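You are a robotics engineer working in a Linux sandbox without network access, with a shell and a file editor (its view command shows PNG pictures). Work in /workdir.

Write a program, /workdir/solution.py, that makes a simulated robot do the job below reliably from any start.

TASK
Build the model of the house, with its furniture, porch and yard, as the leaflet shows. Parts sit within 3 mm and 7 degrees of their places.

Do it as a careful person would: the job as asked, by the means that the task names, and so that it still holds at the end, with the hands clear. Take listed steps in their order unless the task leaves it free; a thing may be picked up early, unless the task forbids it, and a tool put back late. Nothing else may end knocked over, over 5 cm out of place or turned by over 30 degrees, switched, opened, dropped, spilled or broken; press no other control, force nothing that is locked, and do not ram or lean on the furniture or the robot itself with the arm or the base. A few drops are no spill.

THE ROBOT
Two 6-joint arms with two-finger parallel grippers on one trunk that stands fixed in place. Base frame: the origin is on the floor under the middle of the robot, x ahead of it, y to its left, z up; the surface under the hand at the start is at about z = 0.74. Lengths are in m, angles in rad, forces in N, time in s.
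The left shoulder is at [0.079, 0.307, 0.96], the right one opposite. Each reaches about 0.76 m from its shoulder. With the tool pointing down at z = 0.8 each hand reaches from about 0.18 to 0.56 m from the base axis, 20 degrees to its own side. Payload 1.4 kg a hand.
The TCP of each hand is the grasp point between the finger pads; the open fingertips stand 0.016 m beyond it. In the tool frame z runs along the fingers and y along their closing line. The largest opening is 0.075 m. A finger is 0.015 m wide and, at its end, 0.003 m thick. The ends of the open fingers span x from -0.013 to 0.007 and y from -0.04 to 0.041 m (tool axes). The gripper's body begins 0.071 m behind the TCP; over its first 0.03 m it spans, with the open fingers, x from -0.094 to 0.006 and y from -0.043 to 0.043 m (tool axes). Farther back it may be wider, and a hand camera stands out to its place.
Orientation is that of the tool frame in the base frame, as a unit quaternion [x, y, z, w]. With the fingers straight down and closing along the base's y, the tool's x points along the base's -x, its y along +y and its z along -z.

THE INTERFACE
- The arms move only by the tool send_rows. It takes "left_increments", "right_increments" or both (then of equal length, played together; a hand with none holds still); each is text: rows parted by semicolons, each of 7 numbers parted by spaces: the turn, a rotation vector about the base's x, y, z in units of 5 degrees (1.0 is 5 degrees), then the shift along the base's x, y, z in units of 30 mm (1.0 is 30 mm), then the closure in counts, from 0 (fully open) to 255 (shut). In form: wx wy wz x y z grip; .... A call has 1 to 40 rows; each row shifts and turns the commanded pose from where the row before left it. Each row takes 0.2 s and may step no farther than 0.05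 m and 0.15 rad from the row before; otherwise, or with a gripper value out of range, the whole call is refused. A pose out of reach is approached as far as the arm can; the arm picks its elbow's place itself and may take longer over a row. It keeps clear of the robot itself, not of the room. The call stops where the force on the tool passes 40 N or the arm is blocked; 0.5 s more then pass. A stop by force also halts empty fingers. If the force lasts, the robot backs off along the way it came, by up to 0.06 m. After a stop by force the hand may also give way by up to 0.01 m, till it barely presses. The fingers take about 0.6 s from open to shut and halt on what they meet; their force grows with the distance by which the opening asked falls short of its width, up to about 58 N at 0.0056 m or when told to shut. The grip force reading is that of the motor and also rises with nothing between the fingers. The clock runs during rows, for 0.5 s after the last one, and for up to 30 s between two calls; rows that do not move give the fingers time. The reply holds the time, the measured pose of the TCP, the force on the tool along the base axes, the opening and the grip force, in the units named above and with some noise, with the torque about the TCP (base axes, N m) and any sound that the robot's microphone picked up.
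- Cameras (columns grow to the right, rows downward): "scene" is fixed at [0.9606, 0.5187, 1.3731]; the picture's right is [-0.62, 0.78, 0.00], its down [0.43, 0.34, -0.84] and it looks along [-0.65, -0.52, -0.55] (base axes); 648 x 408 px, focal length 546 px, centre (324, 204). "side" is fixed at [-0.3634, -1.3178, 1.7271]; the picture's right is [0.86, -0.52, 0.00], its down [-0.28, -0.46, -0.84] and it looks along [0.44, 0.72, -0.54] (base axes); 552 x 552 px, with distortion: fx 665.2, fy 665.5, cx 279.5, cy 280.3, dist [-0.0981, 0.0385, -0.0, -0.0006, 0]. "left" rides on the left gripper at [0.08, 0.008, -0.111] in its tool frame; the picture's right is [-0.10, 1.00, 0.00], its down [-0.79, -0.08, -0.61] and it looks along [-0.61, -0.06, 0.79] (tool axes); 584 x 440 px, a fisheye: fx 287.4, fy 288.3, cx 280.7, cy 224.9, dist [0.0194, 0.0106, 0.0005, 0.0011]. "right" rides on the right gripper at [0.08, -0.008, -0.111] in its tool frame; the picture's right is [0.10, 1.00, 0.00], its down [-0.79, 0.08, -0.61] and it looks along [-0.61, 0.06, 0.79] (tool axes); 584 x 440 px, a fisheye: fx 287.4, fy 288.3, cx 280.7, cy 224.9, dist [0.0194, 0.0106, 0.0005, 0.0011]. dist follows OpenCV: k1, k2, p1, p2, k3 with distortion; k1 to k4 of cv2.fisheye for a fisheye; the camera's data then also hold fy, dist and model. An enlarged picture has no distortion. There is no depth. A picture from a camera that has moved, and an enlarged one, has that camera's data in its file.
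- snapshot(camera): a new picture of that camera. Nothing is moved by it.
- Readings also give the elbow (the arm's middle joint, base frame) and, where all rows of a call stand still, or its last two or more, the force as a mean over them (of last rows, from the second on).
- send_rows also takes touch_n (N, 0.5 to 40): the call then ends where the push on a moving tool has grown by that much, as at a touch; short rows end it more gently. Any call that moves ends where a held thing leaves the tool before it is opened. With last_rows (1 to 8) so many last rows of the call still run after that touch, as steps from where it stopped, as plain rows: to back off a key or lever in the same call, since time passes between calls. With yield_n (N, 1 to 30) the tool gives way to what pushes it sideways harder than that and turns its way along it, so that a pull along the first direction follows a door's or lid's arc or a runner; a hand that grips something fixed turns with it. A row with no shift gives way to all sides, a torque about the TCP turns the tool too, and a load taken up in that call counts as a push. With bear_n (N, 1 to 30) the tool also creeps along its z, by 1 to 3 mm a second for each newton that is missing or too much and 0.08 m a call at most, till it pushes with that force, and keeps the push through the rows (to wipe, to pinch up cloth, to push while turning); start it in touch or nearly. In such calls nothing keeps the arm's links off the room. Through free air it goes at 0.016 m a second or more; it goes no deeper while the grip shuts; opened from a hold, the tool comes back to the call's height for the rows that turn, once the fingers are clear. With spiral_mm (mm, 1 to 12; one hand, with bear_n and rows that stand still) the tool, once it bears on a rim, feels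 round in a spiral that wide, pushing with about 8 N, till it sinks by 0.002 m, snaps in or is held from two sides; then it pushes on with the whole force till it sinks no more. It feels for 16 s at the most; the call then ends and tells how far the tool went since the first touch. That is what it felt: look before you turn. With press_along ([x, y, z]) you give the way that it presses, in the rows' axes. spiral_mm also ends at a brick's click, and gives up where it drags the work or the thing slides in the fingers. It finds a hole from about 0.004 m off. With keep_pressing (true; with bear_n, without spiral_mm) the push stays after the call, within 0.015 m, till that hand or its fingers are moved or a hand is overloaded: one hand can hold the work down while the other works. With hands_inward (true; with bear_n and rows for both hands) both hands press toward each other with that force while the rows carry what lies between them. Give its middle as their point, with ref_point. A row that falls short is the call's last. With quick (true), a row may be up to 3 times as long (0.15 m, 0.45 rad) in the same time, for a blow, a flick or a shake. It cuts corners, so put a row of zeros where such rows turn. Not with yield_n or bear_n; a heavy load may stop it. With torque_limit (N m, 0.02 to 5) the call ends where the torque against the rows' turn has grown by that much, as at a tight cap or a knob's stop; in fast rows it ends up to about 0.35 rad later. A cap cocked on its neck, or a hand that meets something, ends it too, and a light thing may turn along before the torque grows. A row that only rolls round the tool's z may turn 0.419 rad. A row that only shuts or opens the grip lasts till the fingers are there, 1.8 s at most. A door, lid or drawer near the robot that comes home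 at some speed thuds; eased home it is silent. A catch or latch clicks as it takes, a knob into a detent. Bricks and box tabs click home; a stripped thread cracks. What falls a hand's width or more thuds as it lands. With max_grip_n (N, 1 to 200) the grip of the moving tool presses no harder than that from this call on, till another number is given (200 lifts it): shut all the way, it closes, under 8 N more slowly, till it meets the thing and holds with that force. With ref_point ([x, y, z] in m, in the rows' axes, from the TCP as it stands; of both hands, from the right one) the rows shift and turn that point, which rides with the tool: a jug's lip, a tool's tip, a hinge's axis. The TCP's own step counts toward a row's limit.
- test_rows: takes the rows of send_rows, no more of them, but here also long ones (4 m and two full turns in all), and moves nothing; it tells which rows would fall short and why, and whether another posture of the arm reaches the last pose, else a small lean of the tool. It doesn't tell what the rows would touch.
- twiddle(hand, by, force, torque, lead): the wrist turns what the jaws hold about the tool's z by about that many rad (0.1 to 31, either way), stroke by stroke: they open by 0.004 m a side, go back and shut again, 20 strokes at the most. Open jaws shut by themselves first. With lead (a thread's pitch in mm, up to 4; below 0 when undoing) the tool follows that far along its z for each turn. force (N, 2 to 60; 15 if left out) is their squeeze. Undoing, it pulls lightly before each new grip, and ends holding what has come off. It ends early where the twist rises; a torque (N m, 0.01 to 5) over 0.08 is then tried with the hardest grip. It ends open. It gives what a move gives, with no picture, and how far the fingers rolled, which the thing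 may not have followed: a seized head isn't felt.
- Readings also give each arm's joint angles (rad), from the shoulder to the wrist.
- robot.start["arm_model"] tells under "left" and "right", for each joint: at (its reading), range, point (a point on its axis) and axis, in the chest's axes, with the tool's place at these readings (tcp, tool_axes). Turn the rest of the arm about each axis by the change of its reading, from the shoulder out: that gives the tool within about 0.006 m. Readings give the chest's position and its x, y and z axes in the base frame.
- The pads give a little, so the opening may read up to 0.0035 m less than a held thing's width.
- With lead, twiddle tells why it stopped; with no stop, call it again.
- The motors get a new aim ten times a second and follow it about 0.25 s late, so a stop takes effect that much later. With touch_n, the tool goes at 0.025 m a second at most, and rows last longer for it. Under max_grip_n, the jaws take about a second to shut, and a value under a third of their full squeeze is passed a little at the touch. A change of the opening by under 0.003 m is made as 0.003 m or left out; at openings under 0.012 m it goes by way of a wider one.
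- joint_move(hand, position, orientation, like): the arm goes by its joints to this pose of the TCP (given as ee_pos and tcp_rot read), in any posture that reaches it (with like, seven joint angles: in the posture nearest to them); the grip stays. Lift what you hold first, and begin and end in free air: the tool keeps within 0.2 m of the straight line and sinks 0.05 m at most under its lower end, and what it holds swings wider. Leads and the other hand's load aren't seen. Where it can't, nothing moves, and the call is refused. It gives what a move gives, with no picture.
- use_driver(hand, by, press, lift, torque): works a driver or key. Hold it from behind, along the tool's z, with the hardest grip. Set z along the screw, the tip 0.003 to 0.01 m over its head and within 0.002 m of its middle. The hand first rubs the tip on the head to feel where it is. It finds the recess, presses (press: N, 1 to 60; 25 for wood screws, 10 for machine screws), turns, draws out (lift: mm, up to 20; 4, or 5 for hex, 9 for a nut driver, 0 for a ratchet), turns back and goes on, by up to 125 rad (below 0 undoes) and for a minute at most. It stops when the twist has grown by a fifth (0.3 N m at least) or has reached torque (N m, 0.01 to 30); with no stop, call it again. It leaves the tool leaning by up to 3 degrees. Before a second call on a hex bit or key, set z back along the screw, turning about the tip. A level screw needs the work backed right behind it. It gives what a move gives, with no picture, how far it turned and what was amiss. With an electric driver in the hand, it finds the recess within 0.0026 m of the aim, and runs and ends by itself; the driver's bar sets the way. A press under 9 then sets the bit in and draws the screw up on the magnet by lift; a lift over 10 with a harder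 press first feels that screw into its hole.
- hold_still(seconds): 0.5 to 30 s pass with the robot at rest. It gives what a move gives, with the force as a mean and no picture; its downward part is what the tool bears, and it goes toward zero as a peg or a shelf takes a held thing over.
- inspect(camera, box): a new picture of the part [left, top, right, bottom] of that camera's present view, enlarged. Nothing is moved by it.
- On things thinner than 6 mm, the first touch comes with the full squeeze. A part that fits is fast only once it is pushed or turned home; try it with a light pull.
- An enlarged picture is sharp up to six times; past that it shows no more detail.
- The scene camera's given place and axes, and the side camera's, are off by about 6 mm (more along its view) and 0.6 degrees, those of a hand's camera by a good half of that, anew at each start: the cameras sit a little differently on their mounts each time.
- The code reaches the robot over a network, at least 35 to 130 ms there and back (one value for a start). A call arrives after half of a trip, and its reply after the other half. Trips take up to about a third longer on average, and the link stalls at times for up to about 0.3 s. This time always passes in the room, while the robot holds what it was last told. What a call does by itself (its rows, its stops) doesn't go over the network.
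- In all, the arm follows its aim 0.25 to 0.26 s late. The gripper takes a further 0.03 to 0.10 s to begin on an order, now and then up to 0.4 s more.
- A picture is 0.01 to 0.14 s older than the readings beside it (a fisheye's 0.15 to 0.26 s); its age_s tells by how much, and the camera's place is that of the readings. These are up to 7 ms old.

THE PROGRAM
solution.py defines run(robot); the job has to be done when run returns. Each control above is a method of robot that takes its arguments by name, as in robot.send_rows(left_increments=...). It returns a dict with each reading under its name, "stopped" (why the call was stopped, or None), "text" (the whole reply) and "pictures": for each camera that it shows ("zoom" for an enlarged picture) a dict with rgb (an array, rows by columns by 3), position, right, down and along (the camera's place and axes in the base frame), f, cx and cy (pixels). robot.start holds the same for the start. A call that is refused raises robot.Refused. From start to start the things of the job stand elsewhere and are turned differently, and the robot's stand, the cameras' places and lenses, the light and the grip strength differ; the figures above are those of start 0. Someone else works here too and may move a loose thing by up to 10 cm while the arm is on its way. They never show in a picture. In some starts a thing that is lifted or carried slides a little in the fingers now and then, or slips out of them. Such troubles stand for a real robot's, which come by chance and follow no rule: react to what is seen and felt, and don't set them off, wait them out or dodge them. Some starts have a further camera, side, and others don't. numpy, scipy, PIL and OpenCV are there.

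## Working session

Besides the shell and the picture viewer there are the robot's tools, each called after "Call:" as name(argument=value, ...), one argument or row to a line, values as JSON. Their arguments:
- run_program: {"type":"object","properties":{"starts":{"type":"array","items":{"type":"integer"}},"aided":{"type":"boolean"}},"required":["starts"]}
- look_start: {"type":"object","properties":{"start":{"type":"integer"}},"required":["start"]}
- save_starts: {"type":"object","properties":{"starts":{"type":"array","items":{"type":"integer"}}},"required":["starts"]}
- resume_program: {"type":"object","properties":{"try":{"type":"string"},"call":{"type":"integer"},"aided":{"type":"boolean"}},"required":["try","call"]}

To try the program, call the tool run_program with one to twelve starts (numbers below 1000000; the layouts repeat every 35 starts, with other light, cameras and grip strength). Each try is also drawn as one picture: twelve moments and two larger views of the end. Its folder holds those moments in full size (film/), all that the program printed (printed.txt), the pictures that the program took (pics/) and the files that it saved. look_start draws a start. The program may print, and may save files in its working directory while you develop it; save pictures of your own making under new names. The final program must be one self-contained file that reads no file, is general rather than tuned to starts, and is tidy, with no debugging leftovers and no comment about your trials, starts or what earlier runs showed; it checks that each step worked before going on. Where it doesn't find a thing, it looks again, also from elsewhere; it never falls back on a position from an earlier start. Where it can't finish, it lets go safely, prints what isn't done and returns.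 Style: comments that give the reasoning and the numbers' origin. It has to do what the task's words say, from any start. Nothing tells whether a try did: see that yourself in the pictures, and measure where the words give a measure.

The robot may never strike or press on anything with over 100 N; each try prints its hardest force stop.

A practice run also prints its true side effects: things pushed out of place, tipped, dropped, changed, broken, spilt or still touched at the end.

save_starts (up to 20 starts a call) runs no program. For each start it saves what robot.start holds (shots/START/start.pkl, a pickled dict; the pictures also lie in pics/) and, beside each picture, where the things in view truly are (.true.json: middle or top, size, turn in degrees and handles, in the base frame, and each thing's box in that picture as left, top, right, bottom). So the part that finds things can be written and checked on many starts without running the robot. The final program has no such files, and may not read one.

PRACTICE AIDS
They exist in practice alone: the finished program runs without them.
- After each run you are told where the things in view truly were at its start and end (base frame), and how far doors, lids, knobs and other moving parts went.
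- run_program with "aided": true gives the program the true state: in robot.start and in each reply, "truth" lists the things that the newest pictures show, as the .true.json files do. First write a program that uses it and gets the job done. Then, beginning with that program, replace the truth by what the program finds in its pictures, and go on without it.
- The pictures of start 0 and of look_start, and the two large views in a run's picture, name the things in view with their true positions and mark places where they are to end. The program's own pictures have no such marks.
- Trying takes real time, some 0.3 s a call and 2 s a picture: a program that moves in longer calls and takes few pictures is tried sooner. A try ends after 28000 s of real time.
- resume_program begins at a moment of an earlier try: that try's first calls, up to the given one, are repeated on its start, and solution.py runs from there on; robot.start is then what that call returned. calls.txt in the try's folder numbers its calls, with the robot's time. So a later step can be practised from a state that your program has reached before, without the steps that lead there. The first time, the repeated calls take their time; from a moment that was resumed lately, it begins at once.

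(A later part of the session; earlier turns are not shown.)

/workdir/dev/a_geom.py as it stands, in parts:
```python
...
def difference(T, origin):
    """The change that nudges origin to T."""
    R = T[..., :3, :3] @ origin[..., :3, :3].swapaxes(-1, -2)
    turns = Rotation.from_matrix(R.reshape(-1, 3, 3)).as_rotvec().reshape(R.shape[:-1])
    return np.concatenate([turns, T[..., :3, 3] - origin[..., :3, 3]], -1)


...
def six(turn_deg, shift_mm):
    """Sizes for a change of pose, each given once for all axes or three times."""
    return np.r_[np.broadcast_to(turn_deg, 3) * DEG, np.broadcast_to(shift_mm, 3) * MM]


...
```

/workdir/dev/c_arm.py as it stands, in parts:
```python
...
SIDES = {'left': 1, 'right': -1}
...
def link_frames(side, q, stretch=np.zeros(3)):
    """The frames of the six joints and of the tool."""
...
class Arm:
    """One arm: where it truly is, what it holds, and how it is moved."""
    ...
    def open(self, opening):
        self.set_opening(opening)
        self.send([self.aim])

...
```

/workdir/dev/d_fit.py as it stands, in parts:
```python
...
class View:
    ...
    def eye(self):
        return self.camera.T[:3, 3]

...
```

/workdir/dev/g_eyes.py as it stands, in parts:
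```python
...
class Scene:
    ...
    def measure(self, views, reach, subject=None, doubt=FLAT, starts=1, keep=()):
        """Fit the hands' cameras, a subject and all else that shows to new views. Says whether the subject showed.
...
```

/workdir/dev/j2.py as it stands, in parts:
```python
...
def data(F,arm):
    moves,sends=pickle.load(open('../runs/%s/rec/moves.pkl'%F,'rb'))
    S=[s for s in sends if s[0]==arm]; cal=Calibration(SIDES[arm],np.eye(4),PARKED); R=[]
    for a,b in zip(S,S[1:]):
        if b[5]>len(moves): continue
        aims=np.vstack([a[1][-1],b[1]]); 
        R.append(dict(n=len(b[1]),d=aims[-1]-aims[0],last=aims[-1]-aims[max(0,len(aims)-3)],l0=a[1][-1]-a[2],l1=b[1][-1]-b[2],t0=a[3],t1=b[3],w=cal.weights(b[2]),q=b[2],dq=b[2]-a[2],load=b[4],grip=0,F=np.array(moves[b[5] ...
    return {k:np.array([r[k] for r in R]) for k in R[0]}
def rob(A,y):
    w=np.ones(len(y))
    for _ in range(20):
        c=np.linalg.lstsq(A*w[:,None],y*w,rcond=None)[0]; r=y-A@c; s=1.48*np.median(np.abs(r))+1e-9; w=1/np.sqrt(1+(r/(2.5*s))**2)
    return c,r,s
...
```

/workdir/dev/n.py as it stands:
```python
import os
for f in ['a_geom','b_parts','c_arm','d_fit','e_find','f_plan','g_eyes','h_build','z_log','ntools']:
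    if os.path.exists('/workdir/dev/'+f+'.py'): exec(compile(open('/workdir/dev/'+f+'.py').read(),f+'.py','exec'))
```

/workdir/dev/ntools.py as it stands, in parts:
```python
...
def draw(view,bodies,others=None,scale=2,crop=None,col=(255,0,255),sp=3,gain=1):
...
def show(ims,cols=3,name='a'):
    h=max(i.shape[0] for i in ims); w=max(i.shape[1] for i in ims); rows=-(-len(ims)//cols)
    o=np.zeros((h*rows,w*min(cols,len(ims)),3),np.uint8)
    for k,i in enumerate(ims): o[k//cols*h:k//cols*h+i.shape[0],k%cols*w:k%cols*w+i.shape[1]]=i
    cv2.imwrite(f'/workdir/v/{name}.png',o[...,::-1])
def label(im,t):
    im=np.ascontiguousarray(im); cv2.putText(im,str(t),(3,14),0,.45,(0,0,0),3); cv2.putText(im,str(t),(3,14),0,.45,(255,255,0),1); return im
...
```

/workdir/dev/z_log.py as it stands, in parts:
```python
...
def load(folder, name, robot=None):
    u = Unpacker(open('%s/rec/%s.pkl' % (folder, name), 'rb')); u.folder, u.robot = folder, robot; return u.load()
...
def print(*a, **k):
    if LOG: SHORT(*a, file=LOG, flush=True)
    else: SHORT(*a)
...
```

```bash
cd /workdir/dev; cat > j5.py <<'E'
exec(open('n.py').read()); use('j2.py')
R=[]
for F in ('023_start0','023_start9','023_start5','023_start6'):
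  for arm in SIDES:
    D=data(F,arm); s=SIDES[arm]; want=D['d']-Arm.DEAD_BAND*(D['t1']-D['t0']); e=(D['dq']-want)*1e3; ok=(np.abs(e)<[8,12,20,20,10,10]).all(1)&(np.abs(D['d']).max(1)>1e-5)
    for i in range(2,len(e)):
        if D['n'][i]==1 and ok[i] and ok[i-1] and ok[i-2] and D['n'][i-1]<7 and D['n'][i-2]<7 and abs(D['F'][i][2])<4:
            J=difference(link_frames(s,D['q'][i]+1e-5*np.eye(6))[-1],link_frames(s,D['q'][i])[-1]).T/1e-5
            R.append((e[i],e[i-1],e[i-2],(D['t1']-D['t0'])[i],want[i]*1e3,(D['t1']-D['t0'])[i-1],*J))
R=np.array(R); print(len(R)); res=np.zeros((len(R),6))
for j in range(6):
    c,r,s=rob(R[:,1:6,j],R[:,0,j]); res[:,j]=r; print(j,c.round(2),'sd %.2f -> %.2f'%(R[:,0,j].std(),r.std()))
J=R[:,6:]
for name,e in (('now',R[:,0]),('fit',res),('k.4',R[:,0]+.4*R[:,1]),('k.4.15',R[:,0]+.4*R[:,1]+.15*R[:,2])): print(name,((J@e[:,:,None])[:,:,0]*1e-3/six(1,1)).std(0).round(2))
E
OMP_NUM_THREADS=1 python3 j5.py
```

```text
157
0 [-0.33 -0.23  0.6  -0.22  0.34] sd 1.69 -> 1.46
1 [-0.17 -0.2   0.38 -0.25  0.01] sd 2.90 -> 2.77
2 [-0.47 -0.36  0.98 -0.02 -0.21] sd 6.56 -> 5.39
3 [-0.46 -0.25  2.21 -0.22  1.11] sd 6.16 -> 4.87
4 [-0.17 -0.03  2.07 -0.08  0.64] sd 3.30 -> 2.19
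5 [-0.09 -0.31  1.83  0.46  0.16] sd 3.64 -> 2.17
now [0.24 0.23 0.22 1.   1.07 1.4 ]
fit [0.2  0.19 0.14 0.81 0.88 1.28]
k.4 [0.22 0.21 0.18 0.89 0.96 1.43]
k.4.15 [0.22 0.21 0.17 0.88 0.97 1.4 ]
```

```bash
cd /workdir/dev; ./pl 023_start6 190 810 | uniq | cut -c1-150; echo; ./pl 023_start9 320 1200 | uniq | cut -c1-150
```

```text
  ! c200 step 4 the long brick wall did not go in
P200 l long_bric L3 [2.3 -1.3 -0.3 1.1 2.2 78.1] [-2 0.1 0 -0.5 -2 13.1] [-0.5 -0.3 -0.2 0.3 -2.4 10.3]
  ! c216 step 4 the long brick wall did not go in
P216 l long_bric L2 [0.2 -0.1 0 0 2 16.3] [0.1 -0.1 0.1 -0.1 1.5 16.4] [0.2 -0.1 -0.1 0 0.6 16.2]
  ! c245 step 4 the long brick wall did not go in
P245 l long_bric L2 [-2.2 -0.6 0.3 12.1 -12.9 31.1] [-0.8 0 -0.4 -0.1 -2.2 11.1] [0 -0.1 0 0 0.8 11.3]
  ! c260 step 4 the long brick wall did not go in
P260 l long_bric L4 [-1.7 0.1 0.2 -1 -1.4 11.1] [0 -0.2 0.1 -0.6 -2.1 0.4] [0 -0.1 0 -0.4 -0.9 0 ]
T281 l short_bri L20 shut 5.3 35.6 [-0.2 0.1 0 -0.4 -0.1 -1.7]
P289 l short_bri L20 [-0.2 0.1 -0.1 0.3 -0.2 11.8] [0 0.1 -0.1 0.2 -0.1 -0.1] [-0.2 0.1 0.1 0.2 -0.1 -0.1]
T318 l short_bri L0 shut 5.3 37.1 [0.2 0 -0.1 0.2 0.4 -1.8]
P325 l short_bri L0 [0 -0.1 0 -0.6 -1.7 9.1] [-0.3 -0.2 -0.2 -0.1 0.1 -0.1] [-0.2 0 -0.2 -0.2 0 -0.1]
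T354 r column L0 shut 9.2 36.9 [0.1 0.1 0.3 0 -0.2 -0.6]
P361 r column L0 [0 0 0.3 0.1 -0.3 12.5] [-0.2 0.2 -0.7 0.1 -0.3 0.1] [0.3 0.5 1.2 -0.2 0.1 -0.2]
T378 r column L0 shut 9.0 38.3 [-0.1 0 0.1 0.6 -0.4 -1 ]
P385 r column L0 [0 0.1 -0.3 -1.4 1.1 11.7] [-0.2 0.2 -0.2 0 0 -0.1] [-0.2 0 -0.3 0.2 0 -0.2]
T402 l porch_roo L0 shut 57.4 34.7 [0.2 0.1 0 0.1 0.7 -0.1]
P409 l porch_roo L0 [-0.1 0 -0.1 -0.5 -0.8 9.6] [-0.2 -0.1 0.6 0.6 0.8 0.8] [-0.4 0.2 0.6 0.6 0.6 0.8]
T428 r sign L10 shut 35.2 34.8 [0 -0.2 0.1 2 -0.9 0.6]
P437 r sign L10 [0.2 0.6 -0.1 -1.3 -0.2 11.5] [0 0 0 0.5 -0.2 0.1] [-0.2 0 -0.1 0.5 -0.1 0.1]
T457 r tree L0 shut 24.9 33.4 [0 0.1 -0.2 -0.3 0.2 -1.4]
P465 r tree L0 [-0.2 0.3 0.3 -2 -1.6 11 ] [0.1 -0.3 0.2 0.3 -0.1 0 ] [0.1 0.3 -6.6 0.3 -0.1 0.1]
T486 r tree L20 shut 24.9 35.5 [-0.1 0 -0.3 0 -0.2 0.1]
P496 r tree L20 [0.1 0 0.5 0.5 -0.2 12.1] [0.4 0 0.6 0.3 0.2 -0.3] [-0.2 -0.5 5.5 0.3 0.4 0 ]
  confirm column 0.35 [1.5 -1.4 -13.5 6.9 8.5 -0.9]
T535 r porch_roo L0 shut 57.4 34.7 [-0.1 0.1 0 0.1 0 -1.4]
P542 r porch_roo SPOT L0 [0.1 0.5 0.2 -3.1 1.1 2.3] [0.3 0.2 0.3 -0.9 1.5 0.8] [0.4 -0.1 0.3 -0.7 1.4 0.3]
T572 l column L2 shut 9.5 35.6 [-0.3 -0.1 0.4 0.6 -1.7 -0.9]
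P581 l column L0 [-1.7 -1 0.6 2.9 -3.4 93.9]
  ! c587 step 7 things are not as they were round the place of the column
  confirm lawn_base 0.08 [9 -0.8 -169.8 7 -3.3 8.3]
  confirm long_blue
  confirm porch_roo 0.34 [-0.3 0.1 -1.2 -1.4 -2.7 -0.1]
  confirm lawn_base 0.24 [0.5 -0.4 -0.3 0.2 -0.8 0.1]
  confirm doorway_w 0.55 [2.7 -0.7 0.2 0.8 0.1 -2.9]
  confirm long_bric 0.40 [-6.8 1.8 0.1 1 1.1 0.5]
  confirm short_bri 0.53 [0.3 0.2 0 -0.3 -0.7 0.2]
  confirm short_bri 0.32 [6 8.2 -1.4 0.7 0.8 20.6]
  confirm tree 0.42 [11.7 -5.9 -7.9 -0.2 -1.8 2.6]
  confirm tree 0.52 [-4.4 0.3 -28.3 -0.1 0.1 0.4]
  confirm column 0.61 [8.6 -2.2 -0.3 -0.4 -0.8 1.9]
  confirm table 0.33 [0.1 1.5 0.3 -0.7 0.4 -0.3]
  confirm sofa 0.19 [-2.1 2.3 2.7 -0.5 -0.6 -0.6]
  confirm sofa 0.20 [22.8 -17.1 -10.5 -5.3 -6.1 3.5]
  confirm sign 0.26 [-4 0.6 -1.7 -0.9 -2.2 0.3]
  confirm sign 0.34 [0.7 -2.3 -18.6 -4.6 -22.8 -3.8]
  confirm sofa 0.07 [3.9 0.8 2.7 5.6 1.9 -2.1]
  confirm sofa 0.14 [11.4 143.1 88 -5.9 14.8 -0.4]
  ! c733 step 1 not found: sofa
  confirm lawn_base 0.41 [0.2 -0.1 0.1 -0.1 0 -0.1]
  confirm long_blue 0.39 [0 -0.6 0 0.1 -0.5 1.1]
  confirm porch_roo 0.57 [-0.3 -0.4 -0.5 -0.6 -0.4 0.1]
  confirm sofa 0.13 [21.8 -11.8 1.3 1.9 20.8 -6 ]
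  confirm sofa 0.19 [32.6 -14.4 -7.3 -12 5.1 -5.2]
  confirm sofa 0.19 [5.5 -26.9 -8.5 0 6.3 11.4]
  confirm sofa 0.16 [7.6 149.4 87.4 -3.7 13.6 3.5]
  ! c807 step 1 not found: sofa

  ! c325 step 6 the short brick wall did not go in
P325 l short_bri L20 [0 0.1 0 -1.7 1.9 79.4] [0.1 -0.2 -0.2 0.7 -0.4 67 ] [0.4 1.9 0.5 -7.9 1.8 60.7]
  ! c337 step 6 the short brick wall did not go in
P337 l short_bri L19 [0.4 0.1 -0.2 1 -0.1 8.4] [-0.1 0.2 -0.4 -0.5 0 -0.1] [0.1 0.5 -1.2 -0.7 0.5 -0.2]
T366 r column L0 shut 9.1 33.0 [0.1 0.2 0 -0.3 -0.7 1 ]
P374 r column L0 [0 0.1 -0.3 -0.5 -0.6 12.3] [-0.1 0.2 0.1 0.2 0.2 -0.3] [-0.3 0.1 0.6 0.1 0.2 -0.1]
T393 r column L10 shut 9.1 33.9 [-0.1 0 -0.2 -0.6 -0.1 -1.4]
P401 r column L10 [-0.1 -0.5 0.3 0.5 -1.1 11.5] [-0.3 0.1 0.1 -0.2 0 -0.1] [0.1 -0.3 0.1 -0.2 0.1 0 ]
T419 l porch_roo L2 shut 29.5 30.8 [0.3 0 0.2 0.7 1 0.5]
P431 l porch_roo L10 [0.2 -0.2 -0.1 1.5 0.8 9.8] [0.1 -0.3 -0.3 2.5 0.1 1.2] [0.2 0 -0.3 0.5 -0.2 1.2]
T452 r sign L0 shut 4.3 31.2 [-0.3 0 0 -0.4 -0.5 -0.8]
P461 r sign L0 [0 0.1 -0.2 -0.4 1.7 12.3] [0.5 -0.3 -0.1 0.1 -0.1 0.2] [-0.3 0 0.4 -0.3 -0.6 0.3]
T483 r tree L0 shut 24.7 31.1 [0 -0.1 0 0.6 0.3 -0.2]
P491 r tree L0 [0.2 -0.1 0.7 -0.8 -1.3 11.7] [-0.4 0.1 -0.9 0.4 -0.1 0.2] [-0.7 0.5 -10.3 0.4 -0.1 0.2]
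T517 r tree L0 shut 24.7 30.6 [0 -0.1 0.2 0.3 -0.1 0.3]
P525 r tree L0 [-0.2 0.1 0 -1 -1.2 10.3] [0.2 0.1 -0.5 -0.1 0 0.8] [0 -0.3 2.8 -0.1 0.2 0.7]
  confirm column 0.41 [-1.6 -0.4 -16.9 -3 -11.6 -2.6]
  confirm column 0.31 [6.8 -1.4 -27.2 14.6 20.8 -6.1]
T564 r porch_roo L0 shut 57.6 30.7 [0.2 0 0.6 0.9 1.5 -0.3]
P572 r porch_roo SPOT L0 [-0.1 -0.1 0.1 0.2 0 2.8] [0 0.1 -0.1 0.3 0 0.2] [0.2 0 0 0.3 0.4 0.1]
T588 r column L11 shut 9.4 32.6 [0.1 0 0.3 0.6 0.1 -1.1]
P596 r column L10 [0.2 -2.2 0.9 2.2 0.3 83.5]
  ! c603 step 7 things are not as they were round the place of the column
  confirm lawn_base 0.36 [-0.3 0 2.2 -1.8 -0.4 0.4]
  confirm tree 0.49 [-0.6 -0.5 -11.1 -0.1 -0.6 0 ]
  confirm sofa 0.31 [-0.3 2.4 0.1 -1 0.1 0.7]
P621 r column L12 [0.2 0 -0.7 -0.4 0.4 79.8]
  ! c629 step 7 things are not as they were round the place of the column
  confirm column 0.51 [-6.8 1.4 31.2 -19.5 -27.6 6.3]
P637 r column L12 [-0.2 -0.5 0.4 0.5 0 10.9] [0.2 0.4 -0.3 -0.2 -0.3 0 ] [-0.2 0.1 -0.2 -0.4 -0.3 0 ]
T653 r tree L0 shut 24.7 30.9 [-0.1 0.1 0 -0.1 0.2 -0.6]
P665 r tree SPOT L0 [0 0.3 0.2 -0.8 0.6 11.8] [-0.4 -0.2 0.1 0.2 -1.1 0 ] [0.1 0.2 -10.1 0.1 -0.7 0 ]
  ! c685 step 9 no grasp brings the porch roof to its place
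  confirm porch_roo 0.72 [-0.5 -0.5 0.1 -0.5 0.6 -0.1]
T691 r porch_roo L30 shut 57.4 32.9 [0 -0.2 -0.1 1.4 1 0 ]
P701 r porch_roo L30 [0.2 0.1 -0.5 1.6 0.7 9.9] [2.2 1 0.3 -4.3 8.8 1.7] [-7.1 0.2 0.1 -0.3 6.4 1 ]
  ! c721 step 9 the porch roof does not sit well
  confirm porch_roo 0.67 [-0.1 -0.4 0.2 0.3 0.2 0.4]
T728 r porch_roo L3 shut 57.6 32.6 [0 0.1 -0.1 0.2 0.2 -1 ]
P735 r porch_roo L10 [-0.1 0.5 -0.4 0.2 1.6 31.6] [0 0.1 0.3 0.9 0.4 10.6] [3.1 1 1 -3.1 8.6 5.6]
  ! c747 step 9 the porch roof did not go in
  confirm sign 0.30 [0.1 -6.4 -0.1 0.3 -0.2 0.1]
P752 r porch_roo L9 [0.9 0.2 1.2 -0.4 0.5 10.3] [-0.3 0.2 -0.9 -1.6 0.9 0.7] [0 0.2 -0.6 -0.5 0 1.1]
T769 r sign L6 shut 4.3 30.6 [0.1 -0.2 0 -0.2 -0.1 0.5]
P779 r sign L0 [-1.3 0.7 0.3 -0.8 0.3 12.1] [0.9 -0.8 -0.5 0.4 0 0.3] [-0.3 0 -0.2 0.3 0 0.3]
T795 r tree L0 shut 25.0 30.7 [-0.4 -0.2 -0.4 0.5 -1 -0.4]
P804 r tree L0 [0.1 0.2 0.3 -0.6 0.6 12 ] [0 -0.1 0.2 0.5 -0.7 0.1] [-0.2 0.6 -10.6 0.5 -0.6 0.1]
T822 r upper_flo L10 shut 31.7 32.5 [0.4 0.1 0.1 -1.6 1.6 -1.3]
P832 r upper_flo L10 [-0.2 -0.1 -0.3 0.5 -0.7 11.6] [0.1 0.1 -0.2 0 0.9 0.7] [0 0 -0.2 0.1 1 0.4]
T852 l bed L21 shut 48.2 32.1 [0 -0.1 -0.1 0.5 -0.1 0 ]
P860 l bed SPOT L20 [0.2 -4.1 0 -1.2 0.1 2.1] [0.1 -1 -0.1 0.2 0.3 0.4] [-0.3 -1 -0.3 0 0.2 0.2]
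T881 r bed L1 shut 48.2 31.0 [0 -0.1 0 0.2 0.1 0 ]
P893 r bed L0 [0.4 -0.1 0.4 1 -2.4 66.9] [0.2 0.1 0.4 -0.5 -0.5 9.8] [-0.3 -0.4 -0.4 2.2 0.2 7.3]
  ! c914 step 14 the bed did not go in
P914 r bed L0 [0.5 0.4 -0.2 1.1 1.1 10.8] [0.4 -0.7 -0.1 -0.1 0.4 0.5] [0 0.5 0 0 0.5 0.2]
T932 r long_blue L20 shut 5.3 31.3 [0.1 -0.5 -0.1 1.9 1 0 ]
P947 r long_blue L20 [-0.3 -0.5 -0.2 2 0 9.8] [0.1 -0.2 0.2 0.1 0.6 0.7] [0 0 0.1 0.1 0.7 0.4]
T967 r long_blue L20 shut 5.3 30.1 [-0.5 -0.4 -0.3 -0.3 -0.6 -2.8]
P977 r long_blue L20 [0.2 -0.4 -0.3 1.5 -1.2 12.2] [-0.1 0.1 0.1 -0.4 -1 0.2] [-0.1 0.1 0.1 -0.4 -1.1 0.3]
T1003 r short_blu L40 shut 5.3 31.2 [0.3 -0.4 -0.3 0.7 -0.1 1.5]
P1016 r short_blu L40 [0.7 0.2 1.7 -1.6 0.3 79.8] [-0.7 0.3 -0.6 -0.9 -0.9 65.6] [-1.6 -1.7 -1.5 7.2 -2.1 61.2]
  ! c1034 step 17 the short blue wall did not go in
P1034 r short_blu L40 [0.5 0 -0.3 0 0.5 53 ] [-1.4 0.2 -0.6 0 -2.5 10 ] [-0.4 -0.8 0.1 0.4 -0.2 4.8]
  ! c1058 step 13 the short blue wall did not go in
P1058 r short_blu SPOT L40 [0.6 0 -0.1 0.6 2.8 14.8] [0 -0.3 0 0.8 0 0.4] [-0.2 0 0 0.9 0.1 0.1]
T1090 r long_blue L20 shut 5.3 32.2 [0 0 0 0.2 0 0 ]
P1101 r long_blue SPOT L20 [0.2 0.1 0 -0.8 1.3 9.8] [0 -0.2 0.1 0.7 0.3 0.5] [0.2 -0.1 0 0.6 0.4 0.1]
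T1124 r long_blue L10 shut 5.3 31.3 [-0.1 0.1 -0.2 -0.4 0.2 -1.4]
P1134 r long_blue SPOT L10 [-0.1 -0.2 0.3 0.1 0.2 11.4] [-0.1 0.1 -0.2 0.4 0.4 0.2] [0 -0.1 -0.1 0.5 0.7 0.4]
T1150 r bed L10 shut 48.2 31.4 [0.1 -0.2 0.1 0.3 0.5 -0.4]
P1157 r bed SPOT L10 [0.1 -2.2 -0.1 -0.1 0 4 ] [-0.2 0.7 0 1.5 -1.5 0.9] [0.2 0.5 0 1.8 -1.4 0.7]
  ! c1176 step 13 the bed does not sit well
  confirm bed 0.62 [-0.4 0.2 -0.1 0.1 0.1 -0.3]
T1182 r upper_flo L10
  ! c1186 step 13 the upper floor does not show before the right hand
  confirm upper_flo 0.17 [10.2 0.1 -173.2 -7.1 -10.8 3.4]
```

```bash
cd /workdir/dev; ./lg 023_start0 556 594 | grep -v travel | cut -c1-150; cat > t2.py <<'E'
exec(open('n.py').read())
# draw the views of some measurements with the things as then believed
F=glob.glob('/workdir/runs/%s*'%sys.argv[1])[0]; ims=[]; sc_=float(os.environ.get('S',.7))
for n in sys.argv[2:]:
    sc,a=load(F,'m%03d'%int(n))
    if os.environ.get('FIT'): sc.measure(*a)
    for v in a[0]: ims.append(label(draw(v,[] if os.environ.get('RAW') else sc.things[1:],sc.things,scale=sc_,sp=7),n))
show(ims,int(os.environ.get('C',3)))
E
```

```text
  m124 c560 p[203] ok 0.4s lawn_base 0.78/169 | cam[0 -0.2 0.1 0.1 0.5 0.3]
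  m125 c562 p[204] ok 0.4s lawn_base 0.77/124 | cam[-0.1 0 0 0 -0.1 0.1]
  m126 c564 p[205] ok 0.7s lawn_base 0.75/164 | cam[0 0.1 0 0.3 -0.2 0 ]
  m127 c567 p[206] ok 0.4s lawn_base 0.80/219 | cam[0.1 -0.1 0.1 0 0 0.2]
  m128 c570 p[207] ok 0.6s lawn_base 0.77/161 | cam[0.1 -0.1 0 0.2 0.1 0.2]
  near sofa 0.42 (379.6 -20.7 770.9 yaw -94.1 lean 2.7) [1.9 4.8 0.2 -1 0.4 0.2] 2.2s
  near table 0.29 (364.7 -80.1 771.0 yaw 86.7 lean 1.2) [-1.5 -0.4 0.1 0.4 -0.5 0.1] 1.3s
  near doorway wall 0.37 (315.1 -44.9 770.9 yaw 86.4 lean 1.1) [-0.1 -1 -0.2 1.4 -0.1 0.2] 1.2s
  near long brick wall 0.32 (419.7 -51.5 771.3 yaw 86.7 lean 1.4) [-0.4 -2 0.2 2.4 0 -0.1] 1.1s
  near short brick wall 0.41 (361.5 -120.0 771.5 yaw -3.2 lean 0.4) [0.2 0.4 0.3 -0.1 0.1 0.4] 0.8s
  near short brick wall 0.29 (369.8 21.6 772.1 yaw -3.4 lean 1.8) [-2.1 0 -0.1 -0.6 -2.4 0.9] 0.6s
  near column 0.12 (284.8 -62.2 770.9 yaw 176.8 lean 0.5) [0.2 -0.3 0.2 -0.4 0.1 0 ] 1.1s
  near porch roof 0.61 (285.6 -42.9 821.3 yaw -93.3 lean 0.1) [0.3 0.6 0.3 -0.1 -0.2 0.2] 0.8s
  near sign 0.33 (262.7 -130.4 770.7 yaw 86.1 lean 0.7) [-0.1 0.9 -0.1 -0.3 -0.1 -0.5] 0.9s
  near tree 0.52 (278.2 57.5 771.5 yaw -123.8 lean 0.1) [-0.2 -0.1 -2.6 -0.1 -0.6 0.1] 1.2s
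  near tree 0.40 (393.9 -157.8 771.5 yaw 28.6 lean 1.4) [0.2 -1.5 15.9 0.8 0.2 0 ] 0.8s
STEP c570 t1081
 confirm column (285.2 -62.2 770.9 yaw 176.6 lean 0.2)
  m129 c573 p[208] ok 0.4s lawn_base 0.80/464 | cam[0.1 0 0.1 0.2 0.8 -0.2]
  m130 c576 p[209] ok 0.4s lawn_base 0.80/276 | cam[-0.1 0.1 0 0.1 -0.2 0.2]
  near column 0.27 (295.4 -63.0 771.2 yaw 170.2 lean 0.1) [0.2 0.1 -6.6 10.5 -0.2 0.2] 0.4s
STEP c576 t1098
  m131 c579 p[210] ok 0.4s lawn_base 0.66/117 | cam[0.1 0 -0.1 0.1 -0.2 0.2]
  m132 c581 p[211] ok 0.4s lawn_base 0.76/203 | cam[0.1 0.1 0 0.1 0.3 0.2]
  m133 c584 p[212] ok 0.3s lawn_base 0.78/160 | cam[0.1 0 0.1 0.1 0.5 0.2]
  m134 c587 p[213] ok 0.4s lawn_base 0.77/236 | cam[0.2 -0.1 0.1 0 0.2 0.2]
 find_missing 2 column
  find column 1 700 0.15 (300.7 -54.5 778.1 yaw 11.5 lean 4.4) 0.7s
  find column 1 2549 0.12 (418.4 -21.5 844.5 yaw 11.5 lean 10.9) 1.1s
  find column 2 700 0.16 (148.2 -182.0 746.9 yaw 21.1 lean 79.0) 1.8s
  find column 2 2549 0.25 (143.2 -165.6 743.1 yaw 13.3 lean 75.8) 3.1s
 confirm column (143.2 -165.6 743.1 yaw 13.3 lean 75.8)
  m135 c590 p[214] ok 0.2s lawn_base 0.73/66 | cam[0 -0.1 0.2 0.5 1.1 1 ]
  m136 c594 p[215] ok 0.1s lawn_base 0.65/52 | cam[0 0.1 0.2 0.5 0.6 0.2]
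  near column 0.47 (144.6 -158.0 747.3 yaw 0.9 lean 88.8) [10.7 17.4 -15.5 1.4 7.6 4.2] 0.2s
 still missing
STEP c594 t1155
 TAKE c594 right porch_roo (285.7 -43.1 821.2 yaw -93.7 lean 0.8) width 58.0 lean 11 [0 0 10]
```

```bash
cd /workdir/dev; S=.75 OMP_NUM_THREADS=1 python3 t2.py 023_start0 126 127 129 130 135 136
```

```text
(no output)
```

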